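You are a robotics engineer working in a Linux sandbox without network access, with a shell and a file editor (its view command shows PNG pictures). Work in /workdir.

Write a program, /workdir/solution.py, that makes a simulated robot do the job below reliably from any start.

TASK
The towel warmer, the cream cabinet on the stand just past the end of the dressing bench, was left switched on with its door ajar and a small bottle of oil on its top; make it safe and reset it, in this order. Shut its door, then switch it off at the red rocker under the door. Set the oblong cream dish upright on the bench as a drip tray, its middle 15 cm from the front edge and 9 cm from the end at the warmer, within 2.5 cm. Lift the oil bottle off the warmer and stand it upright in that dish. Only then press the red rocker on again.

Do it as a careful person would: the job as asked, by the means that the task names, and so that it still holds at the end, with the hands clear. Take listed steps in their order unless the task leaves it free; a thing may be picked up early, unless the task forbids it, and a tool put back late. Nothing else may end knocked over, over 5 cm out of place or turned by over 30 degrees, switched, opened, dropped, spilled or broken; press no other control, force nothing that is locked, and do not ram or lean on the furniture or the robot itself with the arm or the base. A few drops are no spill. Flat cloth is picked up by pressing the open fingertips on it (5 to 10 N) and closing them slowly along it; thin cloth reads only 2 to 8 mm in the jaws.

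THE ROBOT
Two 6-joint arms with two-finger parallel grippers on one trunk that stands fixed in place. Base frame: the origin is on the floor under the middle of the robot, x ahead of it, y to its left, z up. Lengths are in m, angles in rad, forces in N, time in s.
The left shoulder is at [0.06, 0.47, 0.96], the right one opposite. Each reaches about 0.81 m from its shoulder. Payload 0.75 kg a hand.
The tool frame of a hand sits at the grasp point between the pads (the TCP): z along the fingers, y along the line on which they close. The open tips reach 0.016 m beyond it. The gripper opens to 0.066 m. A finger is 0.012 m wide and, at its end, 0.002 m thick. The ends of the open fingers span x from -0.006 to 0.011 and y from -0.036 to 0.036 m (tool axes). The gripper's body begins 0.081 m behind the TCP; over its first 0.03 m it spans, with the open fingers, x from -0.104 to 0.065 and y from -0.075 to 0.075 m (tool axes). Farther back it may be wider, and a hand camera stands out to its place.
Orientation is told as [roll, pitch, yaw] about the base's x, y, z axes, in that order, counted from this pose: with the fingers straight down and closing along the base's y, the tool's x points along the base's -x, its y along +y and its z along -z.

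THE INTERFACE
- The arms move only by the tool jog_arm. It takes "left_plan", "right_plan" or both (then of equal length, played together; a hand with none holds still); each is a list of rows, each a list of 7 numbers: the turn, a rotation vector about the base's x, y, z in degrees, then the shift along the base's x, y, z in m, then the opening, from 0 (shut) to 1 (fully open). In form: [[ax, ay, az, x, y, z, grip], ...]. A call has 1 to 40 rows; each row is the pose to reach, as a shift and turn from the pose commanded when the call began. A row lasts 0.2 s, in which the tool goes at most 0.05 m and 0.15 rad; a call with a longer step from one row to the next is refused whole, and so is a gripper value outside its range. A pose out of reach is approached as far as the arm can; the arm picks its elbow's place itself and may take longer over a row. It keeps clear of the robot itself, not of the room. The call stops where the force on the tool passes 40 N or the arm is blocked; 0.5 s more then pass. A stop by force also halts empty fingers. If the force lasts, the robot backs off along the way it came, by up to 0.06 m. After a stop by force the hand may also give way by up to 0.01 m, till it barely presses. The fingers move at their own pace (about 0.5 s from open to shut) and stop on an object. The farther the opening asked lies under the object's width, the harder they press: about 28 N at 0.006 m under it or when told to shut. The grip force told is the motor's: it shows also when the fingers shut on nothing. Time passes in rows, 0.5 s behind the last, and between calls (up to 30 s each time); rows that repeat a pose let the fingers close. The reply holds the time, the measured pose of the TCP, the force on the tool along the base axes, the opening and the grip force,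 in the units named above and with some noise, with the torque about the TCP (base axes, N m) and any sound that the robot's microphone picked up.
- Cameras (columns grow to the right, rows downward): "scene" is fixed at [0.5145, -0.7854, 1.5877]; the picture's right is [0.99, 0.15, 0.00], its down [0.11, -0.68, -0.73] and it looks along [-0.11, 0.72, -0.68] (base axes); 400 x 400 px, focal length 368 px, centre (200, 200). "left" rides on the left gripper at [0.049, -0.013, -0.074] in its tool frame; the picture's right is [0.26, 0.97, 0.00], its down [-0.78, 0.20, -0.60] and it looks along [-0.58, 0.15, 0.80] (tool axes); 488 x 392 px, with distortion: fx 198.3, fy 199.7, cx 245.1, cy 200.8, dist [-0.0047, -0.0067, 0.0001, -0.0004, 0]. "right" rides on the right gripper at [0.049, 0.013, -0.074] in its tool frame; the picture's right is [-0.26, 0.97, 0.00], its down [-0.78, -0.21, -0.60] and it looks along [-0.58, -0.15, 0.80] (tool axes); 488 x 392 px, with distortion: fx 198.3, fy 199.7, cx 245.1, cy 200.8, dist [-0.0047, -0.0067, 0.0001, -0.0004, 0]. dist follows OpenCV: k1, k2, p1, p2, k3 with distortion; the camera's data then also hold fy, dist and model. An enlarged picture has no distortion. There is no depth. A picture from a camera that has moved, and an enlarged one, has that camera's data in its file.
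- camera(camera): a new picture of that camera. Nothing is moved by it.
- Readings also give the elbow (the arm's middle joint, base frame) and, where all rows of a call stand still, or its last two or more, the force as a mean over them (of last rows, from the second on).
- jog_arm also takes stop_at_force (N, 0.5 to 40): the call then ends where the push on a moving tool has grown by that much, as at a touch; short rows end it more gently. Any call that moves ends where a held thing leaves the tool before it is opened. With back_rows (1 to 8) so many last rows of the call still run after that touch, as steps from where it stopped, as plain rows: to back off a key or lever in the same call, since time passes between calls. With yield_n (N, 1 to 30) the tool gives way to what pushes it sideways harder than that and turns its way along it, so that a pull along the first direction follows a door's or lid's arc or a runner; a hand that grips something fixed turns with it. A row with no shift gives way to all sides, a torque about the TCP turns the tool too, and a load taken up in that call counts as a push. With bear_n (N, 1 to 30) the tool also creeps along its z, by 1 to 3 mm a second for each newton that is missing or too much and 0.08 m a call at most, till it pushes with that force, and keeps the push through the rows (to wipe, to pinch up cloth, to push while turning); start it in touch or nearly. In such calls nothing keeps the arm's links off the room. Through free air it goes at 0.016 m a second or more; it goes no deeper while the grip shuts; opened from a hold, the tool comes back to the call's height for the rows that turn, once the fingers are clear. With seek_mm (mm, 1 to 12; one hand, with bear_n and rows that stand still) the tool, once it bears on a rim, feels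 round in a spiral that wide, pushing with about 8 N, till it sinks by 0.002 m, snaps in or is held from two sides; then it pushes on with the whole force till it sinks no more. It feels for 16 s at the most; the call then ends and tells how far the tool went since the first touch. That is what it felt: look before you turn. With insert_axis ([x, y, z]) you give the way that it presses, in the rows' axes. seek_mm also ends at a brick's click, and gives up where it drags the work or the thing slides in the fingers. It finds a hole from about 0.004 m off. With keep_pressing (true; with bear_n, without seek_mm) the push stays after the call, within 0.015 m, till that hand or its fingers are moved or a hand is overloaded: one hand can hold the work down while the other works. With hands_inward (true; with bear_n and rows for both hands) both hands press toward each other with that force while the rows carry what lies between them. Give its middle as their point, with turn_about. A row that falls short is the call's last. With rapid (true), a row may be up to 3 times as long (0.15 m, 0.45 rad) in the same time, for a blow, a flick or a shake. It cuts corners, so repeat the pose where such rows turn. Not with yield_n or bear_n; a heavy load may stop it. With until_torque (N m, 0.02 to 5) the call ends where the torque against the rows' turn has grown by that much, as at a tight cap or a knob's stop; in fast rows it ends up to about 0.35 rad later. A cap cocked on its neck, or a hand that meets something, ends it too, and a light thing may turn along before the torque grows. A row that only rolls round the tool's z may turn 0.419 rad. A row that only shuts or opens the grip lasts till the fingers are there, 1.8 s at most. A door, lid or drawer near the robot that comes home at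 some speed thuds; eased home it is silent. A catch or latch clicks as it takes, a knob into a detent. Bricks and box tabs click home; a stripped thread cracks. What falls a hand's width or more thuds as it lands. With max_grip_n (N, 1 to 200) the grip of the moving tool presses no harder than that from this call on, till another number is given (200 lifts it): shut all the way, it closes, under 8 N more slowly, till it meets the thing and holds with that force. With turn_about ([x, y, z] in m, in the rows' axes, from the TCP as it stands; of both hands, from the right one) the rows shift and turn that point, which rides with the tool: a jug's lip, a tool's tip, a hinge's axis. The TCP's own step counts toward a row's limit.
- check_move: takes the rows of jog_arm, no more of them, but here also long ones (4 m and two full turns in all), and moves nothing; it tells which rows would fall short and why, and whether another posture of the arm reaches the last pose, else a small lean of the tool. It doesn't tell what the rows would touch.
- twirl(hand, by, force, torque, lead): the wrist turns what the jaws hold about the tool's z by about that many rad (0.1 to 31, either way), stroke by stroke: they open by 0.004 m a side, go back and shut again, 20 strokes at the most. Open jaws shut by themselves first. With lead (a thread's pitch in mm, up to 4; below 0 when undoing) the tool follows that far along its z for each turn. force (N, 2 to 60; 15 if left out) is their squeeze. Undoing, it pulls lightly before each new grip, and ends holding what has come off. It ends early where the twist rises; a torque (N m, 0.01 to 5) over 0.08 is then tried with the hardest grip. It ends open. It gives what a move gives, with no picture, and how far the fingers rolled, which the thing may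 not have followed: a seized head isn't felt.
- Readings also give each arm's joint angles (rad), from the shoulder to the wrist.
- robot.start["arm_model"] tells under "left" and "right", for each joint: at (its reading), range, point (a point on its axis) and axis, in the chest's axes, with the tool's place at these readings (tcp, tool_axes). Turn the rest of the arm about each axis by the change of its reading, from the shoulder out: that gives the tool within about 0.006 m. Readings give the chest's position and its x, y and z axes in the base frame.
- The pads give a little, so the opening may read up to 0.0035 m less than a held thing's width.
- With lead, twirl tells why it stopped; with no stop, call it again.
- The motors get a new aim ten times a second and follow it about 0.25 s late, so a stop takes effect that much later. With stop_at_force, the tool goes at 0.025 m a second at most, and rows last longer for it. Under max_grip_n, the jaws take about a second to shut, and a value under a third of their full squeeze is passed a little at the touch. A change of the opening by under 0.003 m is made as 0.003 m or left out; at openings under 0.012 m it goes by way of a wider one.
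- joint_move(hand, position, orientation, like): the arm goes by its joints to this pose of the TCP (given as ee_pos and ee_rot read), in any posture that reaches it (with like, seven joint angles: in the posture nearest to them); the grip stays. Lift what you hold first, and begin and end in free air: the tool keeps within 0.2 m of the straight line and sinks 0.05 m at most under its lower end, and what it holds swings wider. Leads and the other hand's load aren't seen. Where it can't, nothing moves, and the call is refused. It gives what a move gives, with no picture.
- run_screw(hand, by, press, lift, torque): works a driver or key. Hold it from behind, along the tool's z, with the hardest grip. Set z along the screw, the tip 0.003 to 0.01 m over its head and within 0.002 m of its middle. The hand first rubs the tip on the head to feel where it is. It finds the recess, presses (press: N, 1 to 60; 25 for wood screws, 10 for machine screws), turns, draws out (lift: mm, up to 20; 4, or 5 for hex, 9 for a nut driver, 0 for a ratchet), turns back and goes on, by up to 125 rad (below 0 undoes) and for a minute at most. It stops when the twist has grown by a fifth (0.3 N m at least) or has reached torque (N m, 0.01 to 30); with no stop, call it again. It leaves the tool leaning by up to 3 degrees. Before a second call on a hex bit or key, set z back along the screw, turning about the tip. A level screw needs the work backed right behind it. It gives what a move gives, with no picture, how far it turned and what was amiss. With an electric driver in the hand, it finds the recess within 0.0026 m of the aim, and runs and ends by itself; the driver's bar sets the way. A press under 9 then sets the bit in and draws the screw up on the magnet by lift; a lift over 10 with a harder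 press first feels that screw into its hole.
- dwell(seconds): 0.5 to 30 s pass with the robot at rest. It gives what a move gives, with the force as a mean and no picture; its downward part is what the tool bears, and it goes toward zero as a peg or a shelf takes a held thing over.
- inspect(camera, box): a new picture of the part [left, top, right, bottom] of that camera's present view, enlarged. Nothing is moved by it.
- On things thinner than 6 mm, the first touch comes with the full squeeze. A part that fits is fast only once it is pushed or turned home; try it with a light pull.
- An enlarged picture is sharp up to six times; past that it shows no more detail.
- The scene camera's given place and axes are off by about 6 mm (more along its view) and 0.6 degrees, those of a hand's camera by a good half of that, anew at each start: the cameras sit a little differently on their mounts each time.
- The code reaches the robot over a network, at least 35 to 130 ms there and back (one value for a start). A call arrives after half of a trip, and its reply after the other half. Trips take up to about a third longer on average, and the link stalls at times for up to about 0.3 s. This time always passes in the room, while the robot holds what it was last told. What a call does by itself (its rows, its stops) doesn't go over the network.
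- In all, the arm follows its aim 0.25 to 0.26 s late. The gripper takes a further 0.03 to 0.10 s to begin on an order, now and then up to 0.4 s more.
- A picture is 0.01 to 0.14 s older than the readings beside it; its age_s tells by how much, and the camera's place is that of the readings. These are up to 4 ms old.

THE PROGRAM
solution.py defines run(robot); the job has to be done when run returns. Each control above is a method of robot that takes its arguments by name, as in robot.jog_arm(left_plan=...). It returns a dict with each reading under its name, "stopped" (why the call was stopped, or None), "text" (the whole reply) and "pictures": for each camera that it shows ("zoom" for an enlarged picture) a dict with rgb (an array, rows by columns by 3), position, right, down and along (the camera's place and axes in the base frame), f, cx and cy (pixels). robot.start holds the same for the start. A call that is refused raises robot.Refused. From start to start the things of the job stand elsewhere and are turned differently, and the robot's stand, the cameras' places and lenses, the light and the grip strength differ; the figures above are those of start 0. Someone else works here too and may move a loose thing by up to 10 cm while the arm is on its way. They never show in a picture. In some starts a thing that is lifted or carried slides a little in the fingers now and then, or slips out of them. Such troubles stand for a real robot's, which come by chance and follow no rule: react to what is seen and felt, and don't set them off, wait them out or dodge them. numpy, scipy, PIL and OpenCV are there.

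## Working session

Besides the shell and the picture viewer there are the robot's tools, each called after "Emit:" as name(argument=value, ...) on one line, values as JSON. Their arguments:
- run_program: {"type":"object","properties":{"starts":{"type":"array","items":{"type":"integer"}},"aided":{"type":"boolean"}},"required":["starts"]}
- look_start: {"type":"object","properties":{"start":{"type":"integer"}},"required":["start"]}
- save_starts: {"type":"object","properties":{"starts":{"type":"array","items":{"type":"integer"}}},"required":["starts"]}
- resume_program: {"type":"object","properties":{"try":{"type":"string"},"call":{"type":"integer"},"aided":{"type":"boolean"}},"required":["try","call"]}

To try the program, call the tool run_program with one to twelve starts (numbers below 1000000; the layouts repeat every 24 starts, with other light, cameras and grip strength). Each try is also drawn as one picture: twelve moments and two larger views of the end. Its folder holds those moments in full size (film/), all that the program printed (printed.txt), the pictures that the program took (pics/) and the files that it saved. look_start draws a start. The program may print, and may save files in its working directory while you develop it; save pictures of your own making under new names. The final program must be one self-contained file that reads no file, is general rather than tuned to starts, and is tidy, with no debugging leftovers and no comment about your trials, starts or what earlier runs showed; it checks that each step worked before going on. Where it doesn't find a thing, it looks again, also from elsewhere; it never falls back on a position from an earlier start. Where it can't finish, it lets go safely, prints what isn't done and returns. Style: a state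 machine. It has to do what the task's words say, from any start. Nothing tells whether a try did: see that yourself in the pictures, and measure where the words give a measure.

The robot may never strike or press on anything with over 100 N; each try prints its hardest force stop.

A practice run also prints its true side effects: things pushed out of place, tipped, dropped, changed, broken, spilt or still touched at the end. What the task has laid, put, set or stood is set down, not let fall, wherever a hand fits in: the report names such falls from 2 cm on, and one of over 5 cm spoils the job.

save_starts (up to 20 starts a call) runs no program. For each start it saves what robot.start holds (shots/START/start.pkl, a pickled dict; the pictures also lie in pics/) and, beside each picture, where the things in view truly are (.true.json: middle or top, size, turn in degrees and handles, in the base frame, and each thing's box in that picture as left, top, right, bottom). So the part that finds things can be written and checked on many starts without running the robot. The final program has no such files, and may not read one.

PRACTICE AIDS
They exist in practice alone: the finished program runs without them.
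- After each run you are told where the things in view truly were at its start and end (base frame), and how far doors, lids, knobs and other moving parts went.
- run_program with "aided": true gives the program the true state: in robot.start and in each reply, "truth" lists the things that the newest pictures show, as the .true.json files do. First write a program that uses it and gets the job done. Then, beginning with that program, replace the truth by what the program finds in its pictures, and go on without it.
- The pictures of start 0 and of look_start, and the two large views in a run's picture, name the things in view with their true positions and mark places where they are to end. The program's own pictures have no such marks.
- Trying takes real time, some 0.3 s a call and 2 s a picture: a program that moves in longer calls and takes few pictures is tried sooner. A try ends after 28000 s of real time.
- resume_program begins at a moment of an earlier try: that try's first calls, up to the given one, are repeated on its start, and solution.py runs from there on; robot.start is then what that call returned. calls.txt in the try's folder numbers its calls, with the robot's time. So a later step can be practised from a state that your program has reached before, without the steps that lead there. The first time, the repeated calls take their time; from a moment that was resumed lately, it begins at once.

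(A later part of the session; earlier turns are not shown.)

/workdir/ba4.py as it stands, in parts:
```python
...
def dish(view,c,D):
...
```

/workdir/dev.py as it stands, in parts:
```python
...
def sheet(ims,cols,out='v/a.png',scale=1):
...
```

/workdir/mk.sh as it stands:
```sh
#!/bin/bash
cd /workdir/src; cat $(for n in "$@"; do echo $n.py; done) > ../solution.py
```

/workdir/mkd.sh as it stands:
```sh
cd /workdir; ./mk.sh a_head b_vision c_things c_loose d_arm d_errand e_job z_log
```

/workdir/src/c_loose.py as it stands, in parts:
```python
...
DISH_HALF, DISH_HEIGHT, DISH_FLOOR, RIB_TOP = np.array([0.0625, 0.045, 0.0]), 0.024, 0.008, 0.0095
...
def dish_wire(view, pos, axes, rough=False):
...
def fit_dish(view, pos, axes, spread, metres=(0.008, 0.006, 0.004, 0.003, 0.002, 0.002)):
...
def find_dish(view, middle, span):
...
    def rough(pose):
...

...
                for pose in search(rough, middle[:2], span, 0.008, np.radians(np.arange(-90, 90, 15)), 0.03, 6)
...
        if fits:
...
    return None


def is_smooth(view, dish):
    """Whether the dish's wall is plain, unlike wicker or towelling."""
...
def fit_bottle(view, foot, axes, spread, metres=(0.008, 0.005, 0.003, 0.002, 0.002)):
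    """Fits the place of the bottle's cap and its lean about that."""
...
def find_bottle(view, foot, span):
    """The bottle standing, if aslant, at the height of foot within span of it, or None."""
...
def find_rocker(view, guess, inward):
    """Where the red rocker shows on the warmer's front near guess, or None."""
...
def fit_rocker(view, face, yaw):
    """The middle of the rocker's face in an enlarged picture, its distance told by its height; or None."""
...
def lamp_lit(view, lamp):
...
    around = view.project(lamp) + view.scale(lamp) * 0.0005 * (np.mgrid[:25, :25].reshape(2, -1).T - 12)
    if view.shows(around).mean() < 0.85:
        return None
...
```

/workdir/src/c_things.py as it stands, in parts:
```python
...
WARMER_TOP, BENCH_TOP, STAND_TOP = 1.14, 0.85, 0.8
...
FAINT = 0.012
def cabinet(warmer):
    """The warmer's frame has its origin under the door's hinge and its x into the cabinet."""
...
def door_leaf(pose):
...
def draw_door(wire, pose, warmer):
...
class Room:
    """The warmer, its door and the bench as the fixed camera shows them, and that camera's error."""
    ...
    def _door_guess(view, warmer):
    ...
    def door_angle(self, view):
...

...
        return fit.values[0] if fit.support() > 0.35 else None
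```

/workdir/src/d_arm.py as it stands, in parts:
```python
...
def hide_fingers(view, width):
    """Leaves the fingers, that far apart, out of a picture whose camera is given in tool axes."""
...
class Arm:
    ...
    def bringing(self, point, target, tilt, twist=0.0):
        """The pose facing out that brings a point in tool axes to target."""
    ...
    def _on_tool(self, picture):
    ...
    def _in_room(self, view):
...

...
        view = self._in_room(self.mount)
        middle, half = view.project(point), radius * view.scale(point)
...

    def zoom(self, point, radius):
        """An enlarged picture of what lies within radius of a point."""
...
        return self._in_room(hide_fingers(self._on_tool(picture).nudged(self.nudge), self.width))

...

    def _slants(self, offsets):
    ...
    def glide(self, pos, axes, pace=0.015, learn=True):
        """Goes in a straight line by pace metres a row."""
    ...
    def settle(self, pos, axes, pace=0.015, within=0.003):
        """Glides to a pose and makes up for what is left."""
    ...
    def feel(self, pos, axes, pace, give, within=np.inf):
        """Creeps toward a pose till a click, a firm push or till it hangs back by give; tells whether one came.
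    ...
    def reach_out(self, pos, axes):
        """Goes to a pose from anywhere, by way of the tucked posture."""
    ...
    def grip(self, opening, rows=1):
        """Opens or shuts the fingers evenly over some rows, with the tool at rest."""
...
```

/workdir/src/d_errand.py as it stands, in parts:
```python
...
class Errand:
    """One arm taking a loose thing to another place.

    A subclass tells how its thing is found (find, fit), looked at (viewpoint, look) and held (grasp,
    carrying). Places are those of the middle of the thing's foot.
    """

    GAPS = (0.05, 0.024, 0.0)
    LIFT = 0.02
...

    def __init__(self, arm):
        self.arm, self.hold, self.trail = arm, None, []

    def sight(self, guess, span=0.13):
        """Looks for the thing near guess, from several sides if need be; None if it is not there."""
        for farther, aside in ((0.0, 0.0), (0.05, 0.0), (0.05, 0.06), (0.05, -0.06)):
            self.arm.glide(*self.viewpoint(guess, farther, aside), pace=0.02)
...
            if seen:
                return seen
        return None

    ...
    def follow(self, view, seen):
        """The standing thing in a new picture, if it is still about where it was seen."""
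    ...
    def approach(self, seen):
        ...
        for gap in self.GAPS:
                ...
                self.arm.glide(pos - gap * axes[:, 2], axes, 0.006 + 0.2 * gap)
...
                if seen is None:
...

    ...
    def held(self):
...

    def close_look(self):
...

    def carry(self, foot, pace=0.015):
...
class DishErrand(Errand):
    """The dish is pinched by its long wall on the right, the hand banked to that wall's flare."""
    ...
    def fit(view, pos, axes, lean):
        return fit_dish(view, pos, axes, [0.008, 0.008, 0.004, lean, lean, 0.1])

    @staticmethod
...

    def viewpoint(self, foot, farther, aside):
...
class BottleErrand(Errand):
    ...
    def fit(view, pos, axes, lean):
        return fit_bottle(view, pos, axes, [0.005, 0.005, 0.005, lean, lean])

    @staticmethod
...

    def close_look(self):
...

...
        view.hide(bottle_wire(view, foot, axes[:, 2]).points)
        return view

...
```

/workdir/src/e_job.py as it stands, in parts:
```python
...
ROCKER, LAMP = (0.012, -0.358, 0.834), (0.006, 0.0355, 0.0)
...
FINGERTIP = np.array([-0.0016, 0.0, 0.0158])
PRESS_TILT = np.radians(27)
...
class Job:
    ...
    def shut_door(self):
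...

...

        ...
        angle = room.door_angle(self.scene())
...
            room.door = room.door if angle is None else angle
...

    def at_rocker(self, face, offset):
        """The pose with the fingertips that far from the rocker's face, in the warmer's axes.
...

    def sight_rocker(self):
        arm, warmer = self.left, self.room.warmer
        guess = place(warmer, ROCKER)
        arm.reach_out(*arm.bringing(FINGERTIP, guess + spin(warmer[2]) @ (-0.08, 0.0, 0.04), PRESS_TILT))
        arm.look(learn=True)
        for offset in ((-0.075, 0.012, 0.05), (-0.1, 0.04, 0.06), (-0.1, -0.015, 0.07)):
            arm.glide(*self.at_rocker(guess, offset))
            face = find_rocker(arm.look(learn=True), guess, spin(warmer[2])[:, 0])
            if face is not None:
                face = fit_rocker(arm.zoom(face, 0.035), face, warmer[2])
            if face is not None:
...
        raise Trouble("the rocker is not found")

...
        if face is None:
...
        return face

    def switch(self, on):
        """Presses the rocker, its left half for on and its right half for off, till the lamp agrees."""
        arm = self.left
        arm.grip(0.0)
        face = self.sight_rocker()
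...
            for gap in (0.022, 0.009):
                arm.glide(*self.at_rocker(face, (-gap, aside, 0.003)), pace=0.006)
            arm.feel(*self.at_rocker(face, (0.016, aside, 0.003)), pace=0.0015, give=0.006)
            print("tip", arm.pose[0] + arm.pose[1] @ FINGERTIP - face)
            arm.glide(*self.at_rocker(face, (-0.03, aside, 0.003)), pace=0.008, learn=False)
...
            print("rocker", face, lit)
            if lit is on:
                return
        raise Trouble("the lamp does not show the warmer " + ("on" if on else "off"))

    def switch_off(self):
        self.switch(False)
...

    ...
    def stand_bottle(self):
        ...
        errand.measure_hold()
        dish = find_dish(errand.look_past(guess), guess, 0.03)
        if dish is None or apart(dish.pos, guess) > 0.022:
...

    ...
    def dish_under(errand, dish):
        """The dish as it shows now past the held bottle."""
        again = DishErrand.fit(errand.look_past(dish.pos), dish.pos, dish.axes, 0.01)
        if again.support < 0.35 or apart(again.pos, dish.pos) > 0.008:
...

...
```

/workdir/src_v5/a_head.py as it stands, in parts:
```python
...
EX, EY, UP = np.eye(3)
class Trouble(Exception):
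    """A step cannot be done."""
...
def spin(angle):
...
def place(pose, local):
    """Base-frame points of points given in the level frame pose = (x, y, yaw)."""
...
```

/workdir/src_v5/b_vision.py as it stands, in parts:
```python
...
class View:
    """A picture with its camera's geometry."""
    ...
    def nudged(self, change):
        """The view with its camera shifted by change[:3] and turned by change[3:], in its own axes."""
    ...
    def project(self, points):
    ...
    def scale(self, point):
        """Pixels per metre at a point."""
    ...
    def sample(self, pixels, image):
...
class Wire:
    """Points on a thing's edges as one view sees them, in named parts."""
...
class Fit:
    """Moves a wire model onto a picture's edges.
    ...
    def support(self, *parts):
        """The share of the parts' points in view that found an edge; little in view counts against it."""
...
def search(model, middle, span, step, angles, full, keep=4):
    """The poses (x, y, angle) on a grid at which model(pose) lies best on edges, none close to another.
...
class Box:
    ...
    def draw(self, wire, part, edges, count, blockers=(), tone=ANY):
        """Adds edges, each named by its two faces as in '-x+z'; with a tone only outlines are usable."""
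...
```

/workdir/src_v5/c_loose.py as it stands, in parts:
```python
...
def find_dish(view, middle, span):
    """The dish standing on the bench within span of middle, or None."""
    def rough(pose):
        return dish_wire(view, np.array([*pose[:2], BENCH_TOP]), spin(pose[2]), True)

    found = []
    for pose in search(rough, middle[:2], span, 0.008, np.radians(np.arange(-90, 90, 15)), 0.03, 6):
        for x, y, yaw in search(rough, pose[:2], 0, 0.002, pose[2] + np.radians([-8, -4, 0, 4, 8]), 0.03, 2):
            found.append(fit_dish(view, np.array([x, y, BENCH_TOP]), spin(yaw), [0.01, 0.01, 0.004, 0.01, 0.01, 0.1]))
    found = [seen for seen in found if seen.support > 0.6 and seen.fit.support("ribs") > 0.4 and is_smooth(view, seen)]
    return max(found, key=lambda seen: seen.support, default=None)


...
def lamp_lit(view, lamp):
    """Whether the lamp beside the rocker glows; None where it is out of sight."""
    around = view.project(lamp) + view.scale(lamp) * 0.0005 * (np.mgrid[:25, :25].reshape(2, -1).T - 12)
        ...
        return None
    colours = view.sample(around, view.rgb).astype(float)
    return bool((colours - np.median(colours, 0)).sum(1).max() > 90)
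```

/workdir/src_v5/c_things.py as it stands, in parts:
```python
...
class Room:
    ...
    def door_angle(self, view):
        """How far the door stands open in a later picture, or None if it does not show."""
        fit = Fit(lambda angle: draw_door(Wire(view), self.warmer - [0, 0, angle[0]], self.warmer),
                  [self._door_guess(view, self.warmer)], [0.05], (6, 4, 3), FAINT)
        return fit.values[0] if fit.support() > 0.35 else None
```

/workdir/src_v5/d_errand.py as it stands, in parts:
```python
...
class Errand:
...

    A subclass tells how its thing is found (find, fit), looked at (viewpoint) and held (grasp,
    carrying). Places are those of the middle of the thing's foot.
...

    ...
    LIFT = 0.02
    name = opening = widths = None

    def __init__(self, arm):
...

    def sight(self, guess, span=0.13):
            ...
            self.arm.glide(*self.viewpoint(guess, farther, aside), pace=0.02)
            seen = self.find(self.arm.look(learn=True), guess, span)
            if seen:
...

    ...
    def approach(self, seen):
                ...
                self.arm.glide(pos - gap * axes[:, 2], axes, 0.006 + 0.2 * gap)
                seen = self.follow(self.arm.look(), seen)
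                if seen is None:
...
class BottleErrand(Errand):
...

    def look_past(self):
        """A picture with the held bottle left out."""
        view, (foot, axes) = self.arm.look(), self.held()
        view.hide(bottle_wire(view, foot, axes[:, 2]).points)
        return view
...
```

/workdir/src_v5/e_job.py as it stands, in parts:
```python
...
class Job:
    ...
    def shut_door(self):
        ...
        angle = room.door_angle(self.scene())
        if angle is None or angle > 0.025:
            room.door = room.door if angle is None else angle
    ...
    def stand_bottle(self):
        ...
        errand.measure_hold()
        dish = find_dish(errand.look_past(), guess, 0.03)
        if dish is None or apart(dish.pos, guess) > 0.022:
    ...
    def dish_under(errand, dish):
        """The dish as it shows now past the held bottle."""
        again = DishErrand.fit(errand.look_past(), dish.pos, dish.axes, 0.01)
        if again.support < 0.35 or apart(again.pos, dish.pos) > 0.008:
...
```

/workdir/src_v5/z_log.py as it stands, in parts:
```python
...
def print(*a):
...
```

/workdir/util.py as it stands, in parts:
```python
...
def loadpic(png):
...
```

```bash
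cd /workdir && cp -r src src_v5 && python - <<'EOF'
import re
def sub(f,a,b,n=1):
    s=open(f).read();assert s.count(a)>=1,(f,a);open(f,'w').write(s.replace(a,b) if n==0 else s.replace(a,b,n))
# door
sub('src/c_things.py','''        """How far the door stands open in a later picture, or None if it does not show."""
        fit = Fit(lambda angle: draw_door(Wire(view), self.warmer - [0, 0, angle[0]], self.warmer),
                  [self._door_guess(view, self.warmer)], [0.05], (6, 4, 3), FAINT)
        return fit.values[0] if fit.support() > 0.35 else None
''','''        """How far the door stands open in a later picture, by the edges of its face; None if they do not show."""
        def model(angle):
            leaf = door_leaf(self.warmer - [0, 0, angle[0]])
            return leaf.draw(Wire(view), "door", "-x+z -x-y -x-z", 20, [cabinet(self.warmer)])

        fit = Fit(model, [self._door_guess(view, self.warmer)], [0.05], (6, 4, 3), FAINT)
        return fit.values[0] if fit.support() > 0.35 else None
''')
sub('src/e_job.py','if angle is None or angle > 0.025:','if angle is None or angle > 0.035:')
# dish heights
sub('src/c_loose.py','''    """The dish standing on the bench within span of middle, or None."""
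    def rough(pose):
        return dish_wire(view, np.array([*pose[:2], BENCH_TOP]), spin(pose[2]), True)

    found = []
    for pose in search(rough, middle[:2], span, 0.008, np.radians(np.arange(-90, 90, 15)), 0.03, 6):
        for x, y, yaw in search(rough, pose[:2], 0, 0.002, pose[2] + np.radians([-8, -4, 0, 4, 8]), 0.03, 2):
            found.append(fit_dish(view, np.array([x, y, BENCH_TOP]), spin(yaw), [0.01, 0.01, 0.004, 0.01, 0.01, 0.1]))
    found = [seen for seen in found if seen.support > 0.6 and seen.fit.support("ribs") > 0.4 and is_smooth(view, seen)]
    return max(found, key=lambda seen: seen.support, default=None)
''','''    """The dish standing on the bench within span of middle, or None; the camera's height may be a little off."""
    def rough(pose):
        return dish_wire(view, np.array([*pose[:2], level]), spin(pose[2]), True)

    for level in BENCH_TOP + np.array([0.0, -0.008, 0.008]):
        fits = [fit_dish(view, np.array([x, y, level]), spin(yaw), [0.01, 0.01, 0.004, 0.01, 0.01, 0.1])
                for pose in search(rough, middle[:2], span, 0.008, np.radians(np.arange(-90, 90, 15)), 0.03, 6)
                for x, y, yaw in search(rough, pose[:2], 0, 0.002, pose[2] + np.radians([-8, -4, 0, 4, 8]), 0.03, 2)]
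        fits = [seen for seen in fits if seen.support > 0.6 and seen.fit.support("ribs") > 0.4 and is_smooth(view, seen)]
        if fits:
            return max(fits, key=lambda seen: seen.support)
    return None
''')
# lamp
sub('src/c_loose.py','''    """Whether the lamp beside the rocker glows; None where it is out of sight."""''','''    """Whether the lamp beside the rocker glows, by its red halo; None where it is out of sight."""''')
sub('src/c_loose.py','''    colours = view.sample(around, view.rgb).astype(float)
    return bool((colours - np.median(colours, 0)).sum(1).max() > 90)''','''    tints = view.sample(around, view.tones)[:, 1:]
    return bool(np.linalg.norm(tints - np.median(tints, 0), axis=1).max() > 0.11)''')
s=open('src/e_job.py').read()
a=s.index('    def sight_rocker(self):');b=s.index('    def switch_off(self):')
s=s[:a]+'''    def sight_rocker(self):
        arm, warmer = self.left, self.room.warmer
        guess = place(warmer, ROCKER)
        arm.reach_out(*arm.bringing(FINGERTIP, guess + spin(warmer[2]) @ (-0.08, 0.0, 0.04), PRESS_TILT))
        arm.look(learn=True)
        for offset in ((-0.075, 0.012, 0.05), (-0.1, 0.04, 0.06), (-0.1, -0.015, 0.07)):
            arm.glide(*self.at_rocker(guess, offset))
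            face = find_rocker(arm.look(learn=True), guess, spin(warmer[2])[:, 0])
            if face is not None:
                face = fit_rocker(arm.zoom(face, 0.035), face, warmer[2])
            if face is not None:
                return self.close_on_rocker(face)
        raise Trouble("the rocker is not found")

    def close_on_rocker(self, face):
        """Brings the hand just before the rocker; returns where its face shows from there."""
        self.left.glide(*self.at_rocker(face, (-0.055, 0.012, 0.043)))
        self.left.settle(*self.at_rocker(face, (-0.04, 0.008, 0.036)), pace=0.008)
        face = fit_rocker(self.left.zoom(face, 0.03), face, self.room.warmer[2])
        if face is None:
            raise Trouble("the rocker does not show from close by")
        return face

    def switch(self, on):
        """Presses the rocker, its left half for on and its right half for off, till the lamp agrees."""
        arm = self.left
        arm.grip(0.0)
        face = self.sight_rocker()
        for aside in np.array([0.0058, 0.0078, 0.0038, 0.0098]) * (1 if on else -1):
            for gap in (0.022, 0.009):
                arm.glide(*self.at_rocker(face, (-gap, aside, 0.003)), pace=0.006)
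            arm.feel(*self.at_rocker(face, (0.016, aside, 0.003)), pace=0.0015, give=0.006)
            print("tip", arm.pose[0] + arm.pose[1] @ FINGERTIP - face)
            arm.glide(*self.at_rocker(face, (-0.03, aside, 0.003)), pace=0.008, learn=False)
            face = self.close_on_rocker(face)
            lamp = face + spin(self.room.warmer[2]) @ LAMP
            lit = lamp_lit(arm.zoom(lamp, 0.018), lamp)
            print("rocker", face, lit)
            if lit is on:
                return
        raise Trouble("the lamp does not show the warmer " + ("on" if on else "off"))

'''+s[b:]
open('src/e_job.py','w').write(s)
# glare
sub('src/d_arm.py','''    def zoom(self, point, radius):
        """An enlarged picture of what lies within radius of a point."""
        view = self._in_room(self.mount)
        middle, half = view.project(point), radius * view.scale(point)
        box = np.clip([middle - half, middle + half], 0, view.rgb.shape[1::-1]).astype(int)
        picture = self.robot.inspect(camera=self.side, box=box.ravel().tolist())["pictures"]["zoom"]
        return self._in_room(hide_fingers(self._on_tool(picture).nudged(self.nudge), self.width))
''','''    def _box(self, point, radius):
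        view = self._in_room(self.mount)
        middle, half = view.project(point), radius * view.scale(point)
        return np.clip([middle - half, middle + half], 0, view.rgb.shape[1::-1]).astype(int).ravel().tolist()

    def zoom(self, point, radius):
        """An enlarged picture of what lies within radius of a point."""
        picture = self.robot.inspect(camera=self.side, box=self._box(point, radius))["pictures"]["zoom"]
        return self._in_room(hide_fingers(self._on_tool(picture).nudged(self.nudge), self.width))

    def look_at(self, point, radius, learn=False):
        """Like look, but where glare burns out that part, an enlarged picture, which is exposed for it alone."""
        view, (left, top, right, bottom) = self.look(learn), self._box(point, radius)
        burnt = view.rgb[top:bottom, left:right].min(-1) > 245
        return self.zoom(point, radius) if burnt.sum() > 0.15 * burnt.size else view
''')
sub('src/d_errand.py','''    name = opening = widths = None
''','''    name = opening = widths = sure = None
''')
sub('src/d_errand.py','seen = self.find(self.arm.look(learn=True), guess, span)','seen = self.find(self.look(self.arm, guess, learn=True), guess, span)')
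sub('src/d_errand.py','seen = self.follow(self.arm.look(), seen)','seen = self.follow(self.look(self.arm, seen.pos), seen)')
sub('src/d_errand.py','''    def close_look(self):
        return self.arm.look()
''','''    def close_look(self):
        return self.look(self.arm, self.held()[0])
''')
sub('src/d_errand.py','''        return fit_dish(view, pos, axes, [0.008, 0.008, 0.004, lean, lean, 0.1])
''','''        return fit_dish(view, pos, axes, [0.008, 0.008, 0.004, lean, lean, 0.1])

    @staticmethod
    def look(arm, foot, learn=False):
        return arm.look_at(foot + DISH_HEIGHT * UP, 0.08, learn)
''')
sub('src/d_errand.py','''        return fit_bottle(view, pos, axes, [0.005, 0.005, 0.005, lean, lean])
''','''        return fit_bottle(view, pos, axes, [0.005, 0.005, 0.005, lean, lean])

    @staticmethod
    def look(arm, foot, learn=False):
        return arm.look_at(foot + 0.04 * UP, 0.06, learn)
''')
sub('src/d_errand.py','''    def look_past(self):
        """A picture with the held bottle left out."""
        view, (foot, axes) = self.arm.look(), self.held()
''','''    def look_past(self, dish):
        """A picture of the dish at that place, with the held bottle left out."""
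        view, (foot, axes) = DishErrand.look(self.arm, dish), self.held()
''')
sub('src/d_errand.py','is found (find, fit), looked at (viewpoint) and held','is found (find, fit), looked at (viewpoint, look) and held')
sub('src/e_job.py','find_dish(errand.look_past(), guess, 0.03)','find_dish(errand.look_past(guess), guess, 0.03)')
sub('src/e_job.py','DishErrand.fit(errand.look_past(), dish.pos','DishErrand.fit(errand.look_past(dish.pos), dish.pos')
EOF
cat > t_gain.py <<'EOF'
# scene pipeline under emulated over/under-exposure
from t_v import *
import sys,re,itertools
def scene_g(d,k,K,norm):
    f=sorted(glob.glob(d+'/pics/*.png'));i=[j for j,x in enumerate(f) if x.endswith('scene.png') and '/000_' not in x][k]
    plain=loadpic(f[i]);k_=K/plain['rgb'].mean() if K else 1
    G=lambda p:{**p,'rgb':np.clip(p['rgb']*k_,0,255).astype(np.uint8)}
    plain=G(plain);h,w=(s//2 for s in plain['rgb'].shape[:2]);tiles=[]
    for j,(top,left) in enumerate(itertools.product((0,h),(0,w))):
        z=G(loadpic(f[i+1+j]));small=cv2.resize(z['rgb'],(w,h),interpolation=cv2.INTER_AREA)
        gain=np.median((plain['rgb'][top:top+h,left:left+w]+1.)/(small+1.),axis=(0,1));tiles.append({**z,'rgb':z['rgb']*gain})
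    rgb=np.vstack([np.hstack([t['rgb'] for t in row]) for row in (tiles[:2],tiles[2:])])
    if norm: rgb=rgb*125/rgb.mean()
    return View({**tiles[0],'rgb':np.clip(rgb,0,255).astype(np.uint8)})
if __name__=='__main__':
  K=float(sys.argv[1]);norm=int(sys.argv[2]);ims=[]
  for d in sorted(glob.glob('runs/022_*')):
    r0=Room(scene_g(d,0,0,0));r=Room(scene_g(d,0,K,norm))
    txt=open(d+'/log.txt').read();st=re.findall(r'## stock \[(.*?)\] \[.*?\] \S+ \[(.*?)\]',txt);o=[]
    n=len(glob.glob(d+'/pics/*_scene.png'))-1;first=3 if d.endswith('57') else 2
    for j,(a,b) in enumerate(st[:5]):
        a,b=(np.array([float(x) for x in t.split()]) for t in(a,b));v=scene_g(d,first+j,K,norm).nudged(r.nudge)
        ds=find_dish(v,place(r.corner,(0.17,-0.25,0.0)),(0.17,0.25));z=min((1.14,.8,.8595),key=lambda z:abs(z-b[2]))
        bs=find_bottle(v,np.array([*b[:2],z]),0.05)
        o.append(('-' if ds is None else f'{np.linalg.norm((ds.pos-a)[:2])*1e3:.0f}')+'/'+('-' if bs is None else f'{np.linalg.norm((bs.pos-b)[:2])*1e3:.0f}'))
    ims.append(v.rgb);da=r.door_angle(scene_g(d,1,K,norm).nudged(r.nudge))
    print(d[-2:],r.found,np.round((r.warmer-r0.warmer)*1e3),np.round((r.corner-r0.corner)*1e3),da and round(da,3),o,flush=True)
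  sheet(ims,4,out=f'v/g{norm}.png',scale=.4)
EOF
(python t_gain.py 205 0 > /tmp/g0.txt 2>&1 &) ; python t_gain.py 205 1 > /tmp/g1.txt 2>&1; sleep 8; cat /tmp/g0.txt; echo; cat /tmp/g1.txt
```

```text
41 False [0. 0. 0.] [-0.  2. -0.] 0.006 ['-/1', '-/1', '-/0', '-/2']
44 False [-0. -0.  0.] [-0.  2.  0.] 0.003 ['-/9', '-/12', '-/1', '-/0']
52 False [-0.  0. -1.] [-0.  2. -1.] 0.008 ['-/5', '-/2', '-/0', '-/1']
54 False [ 0.  0. -1.] [ 0.  2. -1.] 0.007 ['-/1', '-/3', '-/1', '-/2']
55 False [ 0. -0. -0.] [-0.  2. -0.] 0.006 ['-/1', '-/1', '-/0', '-/1']
57 False [-0. -0. -0.] [-28.  47.  -0.] None ['-/1', '-/1', '-/0', '-/0']
58 False [ 0. -0. -0.] [-0.  2. -0.] 0.007 ['-/1', '-/4', '-/0', '-/1']
59 False [ 0. -0. -0.] [-0.  1. -0.] 0.006 ['-/2', '-/2', '-/1', '-/1']
60 False [-0. -1.  0.] [-0.  2.  0.] 0.007 ['-/14', '-/12', '-/1', '-/0']
61 False [-0.  0. -0.] [-0.  3. -1.] None ['-/-', '-/-', '-/1', '-/2', '-/1']
62 False [ 1. -0. -1.] [ 0.  2. -1.] 0.02 ['-/-', '-/-', '-/2', '-/0']
63 True [ 0. -0.  0.] [-0. -0.  0.] 0.005 ['-/4', '-/2', '-/2', '-/6', '-/2']

41 False [0. 0. 0.] [-0.  2.  0.] 0.005 ['-/1', '-/2', '-/0', '-/2']
44 False [-0. -0.  0.] [-0.  2.  0.] 0.003 ['-/9', '-/9', '-/4', '-/0']
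52 False [-0.  0. -1.] [-0.  2. -1.] 0.008 ['-/3', '-/5', '-/0', '-/1']
54 False [ 0.  0. -1.] [ 0.  2. -1.] 0.007 ['-/1', '-/3', '-/3', '-/3']
55 False [ 0.  0. -0.] [-0.  2. -0.] 0.006 ['-/2', '-/1', '-/0', '-/1']
57 False [-0. -0. -0.] [-28.  37.  -0.] None ['-/1', '-/1', '-/3', '-/0']
58 False [ 0.  0. -0.] [-0.  2. -0.] 0.007 ['-/2', '-/5', '-/0', '-/1']
59 False [ 0. -0. -0.] [-0.  1. -0.] 0.006 ['-/2', '-/2', '-/1', '-/1']
60 False [ 0. -1.  0.] [-0.  2.  0.] 0.007 ['-/7', '-/12', '-/1', '-/0']
61 False [-0.  0. -0.] [-0.  3. -0.] None ['-/-', '-/-', '-/2', '-/2', '-/1']
62 False [ 0. -0. -1.] [-0.  2. -1.] 0.019 ['-/-', '-/-', '-/0', '-/1']
63 True [ 0. -0.  0.] [-0. -0.  0.] 0.005 ['-/4', '-/2', '-/2', '-/6', '-/2']
```

View /workdir/v/g0.png

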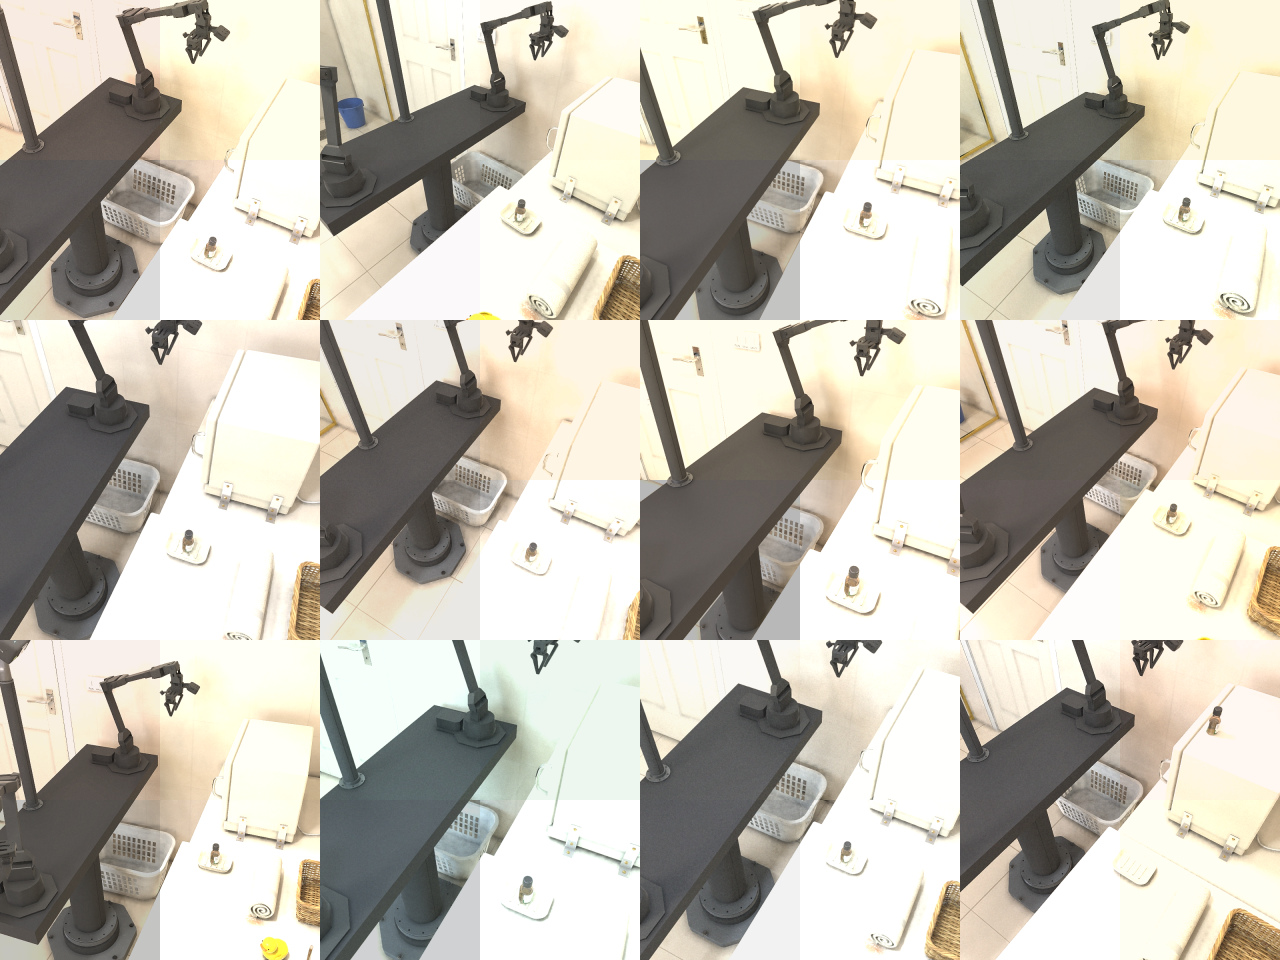

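```bash
cd /workdir && (python t_gain.py 165 0 > /tmp/g0.txt 2>&1 &) ; python t_gain.py 80 0 > /tmp/g1.txt 2>&1; sleep 15; cat /tmp/g0.txt; echo; cat /tmp/g1.txt
```

```text
41 True [ 0.  0. -0.] [ 0.  0. -0.] 0.005 ['-/0', '-/0', '-/0', '1/1']
44 True [-0. -0.  1.] [-0. -0.  0.] 0.003 ['0/1', '1/1', '1/1', '0/0']
52 True [ 0.  0. -0.] [-0.  0. -0.] 0.008 ['-/6', '-/6', '-/0', '1/1']
54 True [ 0.  0. -0.] [ 0. -0. -0.] 0.007 ['-/8', '-/8', '-/3', '1/2']
55 True [ 0.  0. -0.] [ 0.  0. -0.] 0.006 ['0/0', '1/0', '1/0', '0/0']
57 True [ 0.  0. -1.] [ 0.  1. -1.] 0.008 ['-/0', '-/0', '-/0', '0/0']
58 True [-0. -0.  0.] [-0.  0.  0.] 0.006 ['-/1', '-/2', '-/0', '-/0']
59 True [-0. -0.  0.] [-0.  0.  0.] 0.006 ['0/2', '0/4', '0/0', '0/1']
60 True [ 0.  1. -0.] [ 0. -0. -0.] 0.007 ['-/3', '-/9', '-/1', '1/0']

41 True [-0. -0.  0.] [-0.  0.  0.] 0.005 ['0/0', '0/0', '0/0', '0/1']
44 True [ 0.  0. -0.] [ 0.  0. -0.] 0.003 ['0/19', '1/18', '1/1', '0/0']
52 True [-0. -0.  0.] [-0.  0.  0.] 0.008 ['0/1', '1/1', '0/0', '0/4']
54 True [ 0.  0. -0.] [ 0.  0. -0.] 0.007 ['0/8', '0/8', '0/0', '1/2']
55 True [-0.  0. -0.] [-0. -0. -0.] 0.006 ['0/0', '0/0', '0/2', '0/0']
57 True [ 0.  0. -0.] [ 0.  0. -0.] 0.009 ['0/0', '0/0', '0/0', '0/1']
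58 True [ 0. -0. -0.] [ 0. -0. -0.] 0.006 ['3/13', '0/2', '0/0', '0/0']
59 True [-0. -0.  0.] [-0. -0.  0.] 0.006 ['0/0', '0/0', '0/0', '0/1']
60 True [-0. -0.  0.] [-0. -0.  0.] 0.007 ['0/3', '0/5', '0/4', '1/0']
61 True [-0.  0. -0.] [ 0.  0. -0.] 0.006 ['0/11', '0/0', '0/2', '0/0', '0/0']
62 True [ 0.  0. -0.] [ 0.  0. -0.] 0.005 ['0/0', '0/0', '0/0', '0/0']
63 True [-0. -0.  0.] [-0. -0.  0.] 0.004 ['0/0', '0/1', '0/1', '0/6', '0/1']
```

```bash
cd /workdir && python - <<'EOF'
s=open('t_gain.py').read()
s=s.replace("gain=np.median((plain['rgb'][top:top+h,left:left+w]+1.)/(small+1.),axis=(0,1));","part=plain['rgb'][top:top+h,left:left+w];level=np.maximum(part,small).max(-1);ok=level<=max(235,np.percentile(level,5));gain=np.median((part[ok]+1.)/(small[ok]+1.),axis=0);")
s=s.replace("rgb=rgb*125/rgb.mean()","rgb=rgb*min(1,215/np.percentile(rgb,97))")
open('t_gain.py','w').write(s)
EOF
(python t_gain.py 170 1 > /tmp/g0.txt 2>&1 &) ; python t_gain.py 200 1 > /tmp/g1.txt 2>&1; sleep 5; cat /tmp/g0.txt; echo; cat /tmp/g1.txt
```

```text
41 True [ 0.  0. -1.] [ 0.  1. -1.] 0.005 ['-/0', '-/0', '-/0', '-/1']
44 True [-0. -0.  0.] [-0. -0.  0.] 0.003 ['1/0', '1/19', '1/1', '0/0']
52 True [ 0.  0. -1.] [-0.  1. -1.] 0.008 ['-/7', '-/6', '-/0', '-/1']
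54 True [ 0.  0. -0.] [ 0. -0. -0.] 0.007 ['-/8', '-/8', '-/0', '1/2']
55 True [ 0.  0. -0.] [-0.  0. -0.] 0.005 ['0/0', '0/0', '0/0', '0/0']
57 True [ 0.  0. -1.] [-0.  1. -1.] 0.008 ['-/1', '-/0', '-/0', '-/0']
58 True [-0.  0.  0.] [-0.  1. -0.] 0.006 ['-/0', '-/3', '-/0', '-/0']
59 True [-0. -0.  0.] [-0. -0.  0.] 0.006 ['0/2', '-/2', '-/0', '0/1']
60 True [ 0.  1. -0.] [ 0. -0. -0.] 0.007 ['-/5', '-/8', '-/1', '1/2']
61 False [ 0.  0. -0.] [-0.  3. -0.] 0.006 ['-/5', '-/2', '-/0', '-/0', '-/0']
62 False [ 0.  0. -1.] [-0.  2. -1.] 0.005 ['-/0', '-/0', '-/0', '-/0']
63 True [-0. -0.  0.] [-0. -0.  0.] 0.004 ['0/0', '0/0', '0/0', '0/6', '0/0']

41 False [-0. -0.  1.] [-0.  2.  0.] 0.005 ['-/2', '-/1', '-/0', '-/2']
44 False [-0. -0.  0.] [-0.  2.  0.] 0.003 ['-/9', '-/12', '-/1', '6/0']
52 False [-0.  0. -0.] [-0.  2. -0.] 0.008 ['-/5', '-/5', '-/0', '-/1']
54 False [ 1.  0. -1.] [ 0.  2. -2.] 0.007 ['-/3', '-/3', '-/1', '-/2']
55 False [ 0.  0. -0.] [-0.  2. -0.] 0.006 ['-/2', '-/2', '-/0', '-/1']
57 False [ 0. -0. -0.] [-28.  37.  -0.] None ['-/1', '-/1', '-/0', '-/0']
58 False [-0. -0.  0.] [-0.  2. -0.] 0.007 ['-/10', '-/4', '-/0', '-/1']
59 False [-0. -0. -0.] [-0.  1. -0.] 0.006 ['-/2', '-/2', '-/1', '-/1']
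60 False [-0. -1.  0.] [-0.  2.  0.] 0.007 ['-/7', '-/16', '-/1', '-/0']
61 False [-0.  0. -1.] [-0.  3. -1.] None ['-/-', '-/-', '-/1', '-/2', '-/1']
62 False [ 0.  0. -1.] [ 0.  2. -1.] 0.02 ['-/-', '-/-', '-/2', '-/0']
63 True [-0. -0.  0.] [-0. -0.  0.] 0.004 ['-/4', '-/2', '-/2', '-/6', '-/4']
```

View /workdir/v/g1.png

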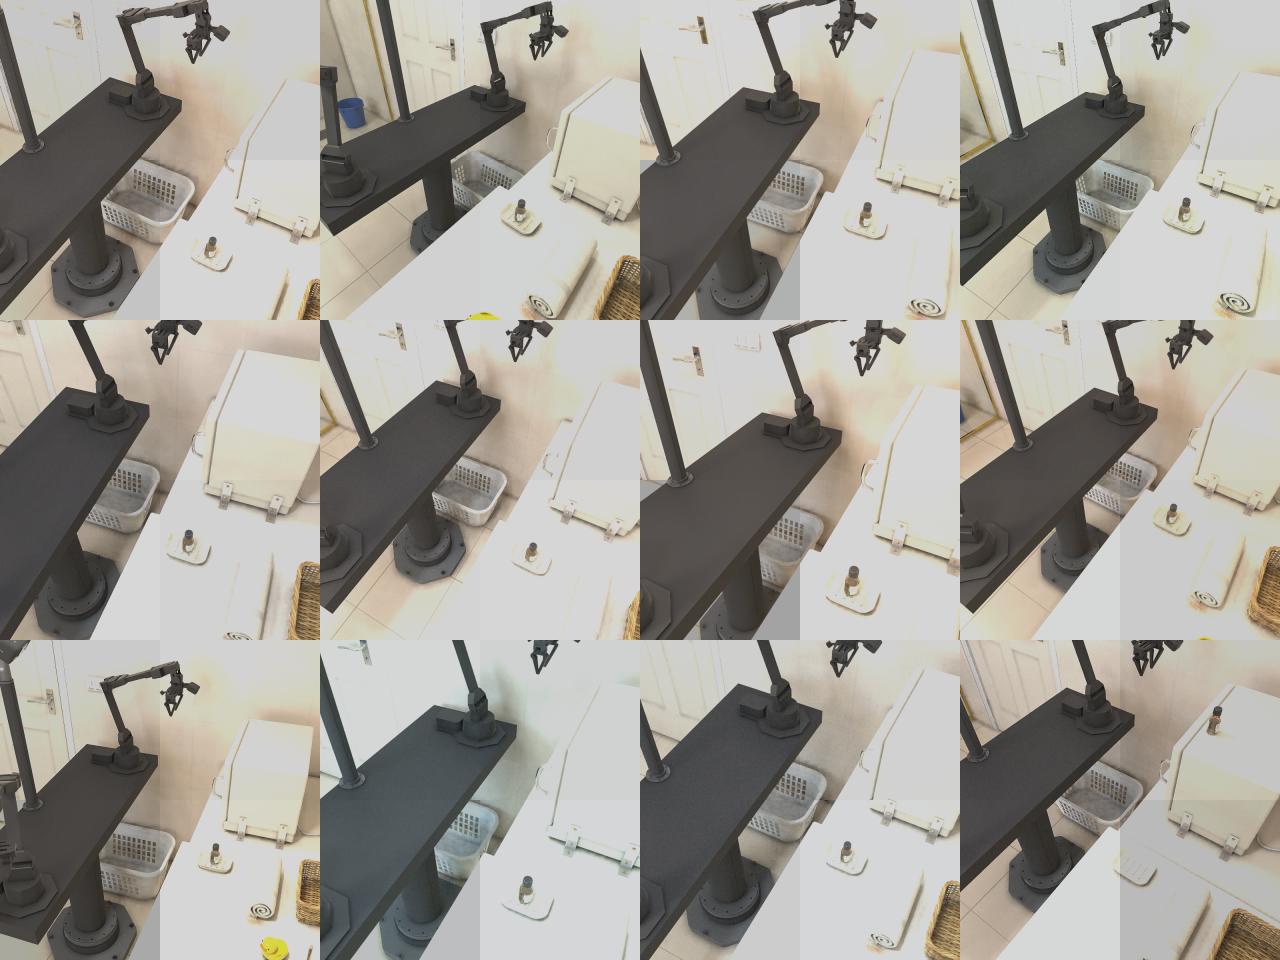

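```bash
cd /workdir && cat > t_gain2.py <<'EOF'
from t_v import *
import itertools
ds={d.split('start')[1]:d for d in sorted(glob.glob('runs/01[789]_*')+glob.glob('runs/02*_*'))}
rows=[]
for s,d in ds.items():
    f=sorted(glob.glob(d+'/pics/*.png'));i=[j for j,x in enumerate(f) if x.endswith('scene.png') and '/000_' not in x][0]
    plain=loadpic(f[i])['rgb'];h,w=(s//2 for s in plain.shape[:2]);o=[int(s),plain.mean()]
    for j,(top,left) in enumerate(itertools.product((0,h),(0,w))):
        z=loadpic(f[i+1+j])['rgb'];o+=[plain[top:top+h,left:left+w].mean(),z.mean()]
    o+=[np.percentile(plain[h:,w:].max(-1),80),np.percentile(z.max(-1),80)]
    rows.append(o)
R=np.array(rows);R=R[np.argsort(R[:,1])];np.set_printoptions(precision=0,suppress=True,linewidth=200)
print(R[[0,1,2,len(R)//2,-6,-5,-4,-3,-2,-1]])
x=np.log(R[:,2:10:2]/R[:,1:2]).ravel();y=np.log(R[:,3:10:2]/R[:,2:10:2]).ravel();print(np.polyfit(x,y,1).round(2).tolist())
EOF
python t_gain2.py
```

```text
[[ 43. 104.  88. 103. 111. 129.  72.  84. 147. 163. 186. 200.]
 [ 47. 108.  99. 107. 121. 127.  65.  79. 147. 158. 176. 190.]
 [ 54. 108.  99. 107. 114. 127.  77.  85. 143. 157. 176. 189.]
 [ 52. 126. 120. 129. 138. 151.  72.  93. 173. 187. 211. 226.]
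 [ 33. 143.  95. 124. 166. 189. 104. 122. 206. 219. 240. 251.]
 [ 13. 143. 142. 150. 174. 173.  74. 122. 181. 189. 229. 236.]
 [ 31. 147. 149. 152. 170. 165.  85. 105. 184. 187. 232. 236.]
 [ 48. 148. 124. 140. 143. 169. 146. 149. 180. 198. 232. 246.]
 [  1. 152. 139. 152. 169. 177.  92. 110. 206. 211. 245. 249.]
 [ 44. 153. 129. 142. 157. 169. 146. 151. 179. 184. 228. 234.]]
[-0.17, 0.08]
```

Emit:
save_starts(starts=[1000,1001,1002,1003,1004,1005,1006,1007,1008,1009,1010,1011,1012,1013,1014,1015,1016,1017,1018,1019])

```text
shots/1000: start.pkl, pics/000_scene.true.json, pics/000_right.true.json, pics/000_left.true.json
shots/1001: start.pkl, pics/000_scene.true.json, pics/000_right.true.json, pics/000_left.true.json
shots/1002: start.pkl, pics/000_scene.true.json, pics/000_right.true.json, pics/000_left.true.json
shots/1003: start.pkl, pics/000_scene.true.json, pics/000_right.true.json, pics/000_left.true.json
shots/1004: start.pkl, pics/000_scene.true.json, pics/000_right.true.json, pics/000_left.true.json
shots/1005: start.pkl, pics/000_scene.true.json, pics/000_right.true.json, pics/000_left.true.json
shots/1006: start.pkl, pics/000_scene.true.json, pics/000_right.true.json, pics/000_left.true.json
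shots/1007: start.pkl, pics/000_scene.true.json, pics/000_right.true.json, pics/000_left.true.json
shots/1008: start.pkl, pics/000_scene.true.json, pics/000_right.true.json, pics/000_left.true.json
shots/1009: start.pkl, pics/000_scene.true.json, pics/000_right.true.json, pics/000_left.true.json
shots/1010: start.pkl, pics/000_scene.true.json, pics/000_right.true.json, pics/000_left.true.json
shots/1011: start.pkl, pics/000_scene.true.json, pics/000_right.true.json, pics/000_left.true.json
shots/1012: start.pkl, pics/000_scene.true.json, pics/000_right.true.json, pics/000_left.true.json
shots/1013: start.pkl, pics/000_scene.true.json, pics/000_right.true.json, pics/000_left.true.json
shots/1014: start.pkl, pics/000_scene.true.json, pics/000_right.true.json, pics/000_left.true.json
shots/1015: start.pkl, pics/000_scene.true.json, pics/000_right.true.json, pics/000_left.true.json
shots/1016: start.pkl, pics/000_scene.true.json, pics/000_right.true.json, pics/000_left.true.json
shots/1017: start.pkl, pics/000_scene.true.json, pics/000_right.true.json, pics/000_left.true.json
shots/1018: start.pkl, pics/000_scene.true.json, pics/000_right.true.json, pics/000_left.true.json
shots/1019: start.pkl, pics/000_scene.true.json, pics/000_right.true.json, pics/000_left.true.json
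```

Emit:
save_starts(starts=[1020,1021,1022,1023,1024,1025,1026,1027,1028,1029,1030,1031,1032,1033,1034,1035,1036,1037,1038,1039])

```text
shots/1020: start.pkl, pics/000_scene.true.json, pics/000_right.true.json, pics/000_left.true.json
shots/1021: start.pkl, pics/000_scene.true.json, pics/000_right.true.json, pics/000_left.true.json
shots/1022: start.pkl, pics/000_scene.true.json, pics/000_right.true.json, pics/000_left.true.json
shots/1023: start.pkl, pics/000_scene.true.json, pics/000_right.true.json, pics/000_left.true.json
shots/1024: start.pkl, pics/000_scene.true.json, pics/000_right.true.json, pics/000_left.true.json
shots/1025: start.pkl, pics/000_scene.true.json, pics/000_right.true.json, pics/000_left.true.json
shots/1026: start.pkl, pics/000_scene.true.json, pics/000_right.true.json, pics/000_left.true.json
shots/1027: start.pkl, pics/000_scene.true.json, pics/000_right.true.json, pics/000_left.true.json
shots/1028: start.pkl, pics/000_scene.true.json, pics/000_right.true.json, pics/000_left.true.json
shots/1029: start.pkl, pics/000_scene.true.json, pics/000_right.true.json, pics/000_left.true.json
shots/1030: start.pkl, pics/000_scene.true.json, pics/000_right.true.json, pics/000_left.true.json
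shots/1031: start.pkl, pics/000_scene.true.json, pics/000_right.true.json, pics/000_left.true.json
shots/1032: start.pkl, pics/000_scene.true.json, pics/000_right.true.json, pics/000_left.true.json
shots/1033: start.pkl, pics/000_scene.true.json, pics/000_right.true.json, pics/000_left.true.json
shots/1034: start.pkl, pics/000_scene.true.json, pics/000_right.true.json, pics/000_left.true.json
shots/1035: start.pkl, pics/000_scene.true.json, pics/000_right.true.json, pics/000_left.true.json
shots/1036: start.pkl, pics/000_scene.true.json, pics/000_right.true.json, pics/000_left.true.json
shots/1037: start.pkl, pics/000_scene.true.json, pics/000_right.true.json, pics/000_left.true.json
shots/1038: start.pkl, pics/000_scene.true.json, pics/000_right.true.json, pics/000_left.true.json
shots/1039: start.pkl, pics/000_scene.true.json, pics/000_right.true.json, pics/000_left.true.json
```

```bash
cd /workdir && cat > t_ex3.py <<'EOF'
import glob,cv2,numpy as np
np.set_printoptions(precision=0,suppress=True,linewidth=220)
ds={int(d.split('start')[1]):d for d in sorted(glob.glob('runs/01[789]_*')+glob.glob('runs/02*_*'))}
ds.update({int(d.split('/')[1]):d for d in glob.glob('shots/*')})
for cam in ('left','right','scene'):
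    R=[]
    for s,d in ds.items():
        im=cv2.imread(f'{d}/pics/000_{cam}.png');R.append((im.mean(),100*(im.min(2)>245).mean(),s))
    R=np.array(sorted(R));print(cam,len(R),'low',R[:4].T.tolist().__repr__()[:0],R[:4,0],R[:4,2]);print(R[-8:].T)
EOF
python t_ex3.py; ./mkd.sh; python -c "import ast;ast.parse(open('/workdir/solution.py').read())"
```

```text
left 104 low  [ 99.  99. 100. 103.] [  35. 1002.    8. 1035.]
[[ 143.  144.  149.  149.  151.  160.  168.  197.]
 [   0.    0.    0.    1.    0.    4.    4.   30.]
 [  20. 1007.    2.   16. 1005.   38.   61.   63.]]
right 104 low  [ 87. 104. 104. 106.] [1015.   43. 1002. 1001.]
[[ 140.  142.  143.  144.  146.  147.  147.  152.]
 [   0.    0.    0.    0.    0.    0.    0.    0.]
 [1023.   10. 1014.    1.    4.   36.   20. 1012.]]
scene 104 low  [104. 106. 106. 108.] [  43. 1003.   54.   23.]
[[ 142.  143.  147.  147.  149.  150.  152.  161.]
 [   0.    0.    0.    0.    0.    0.    0.    0.]
 [  33.   12.   48.   31. 1014.    1.   44. 1004.]]
```

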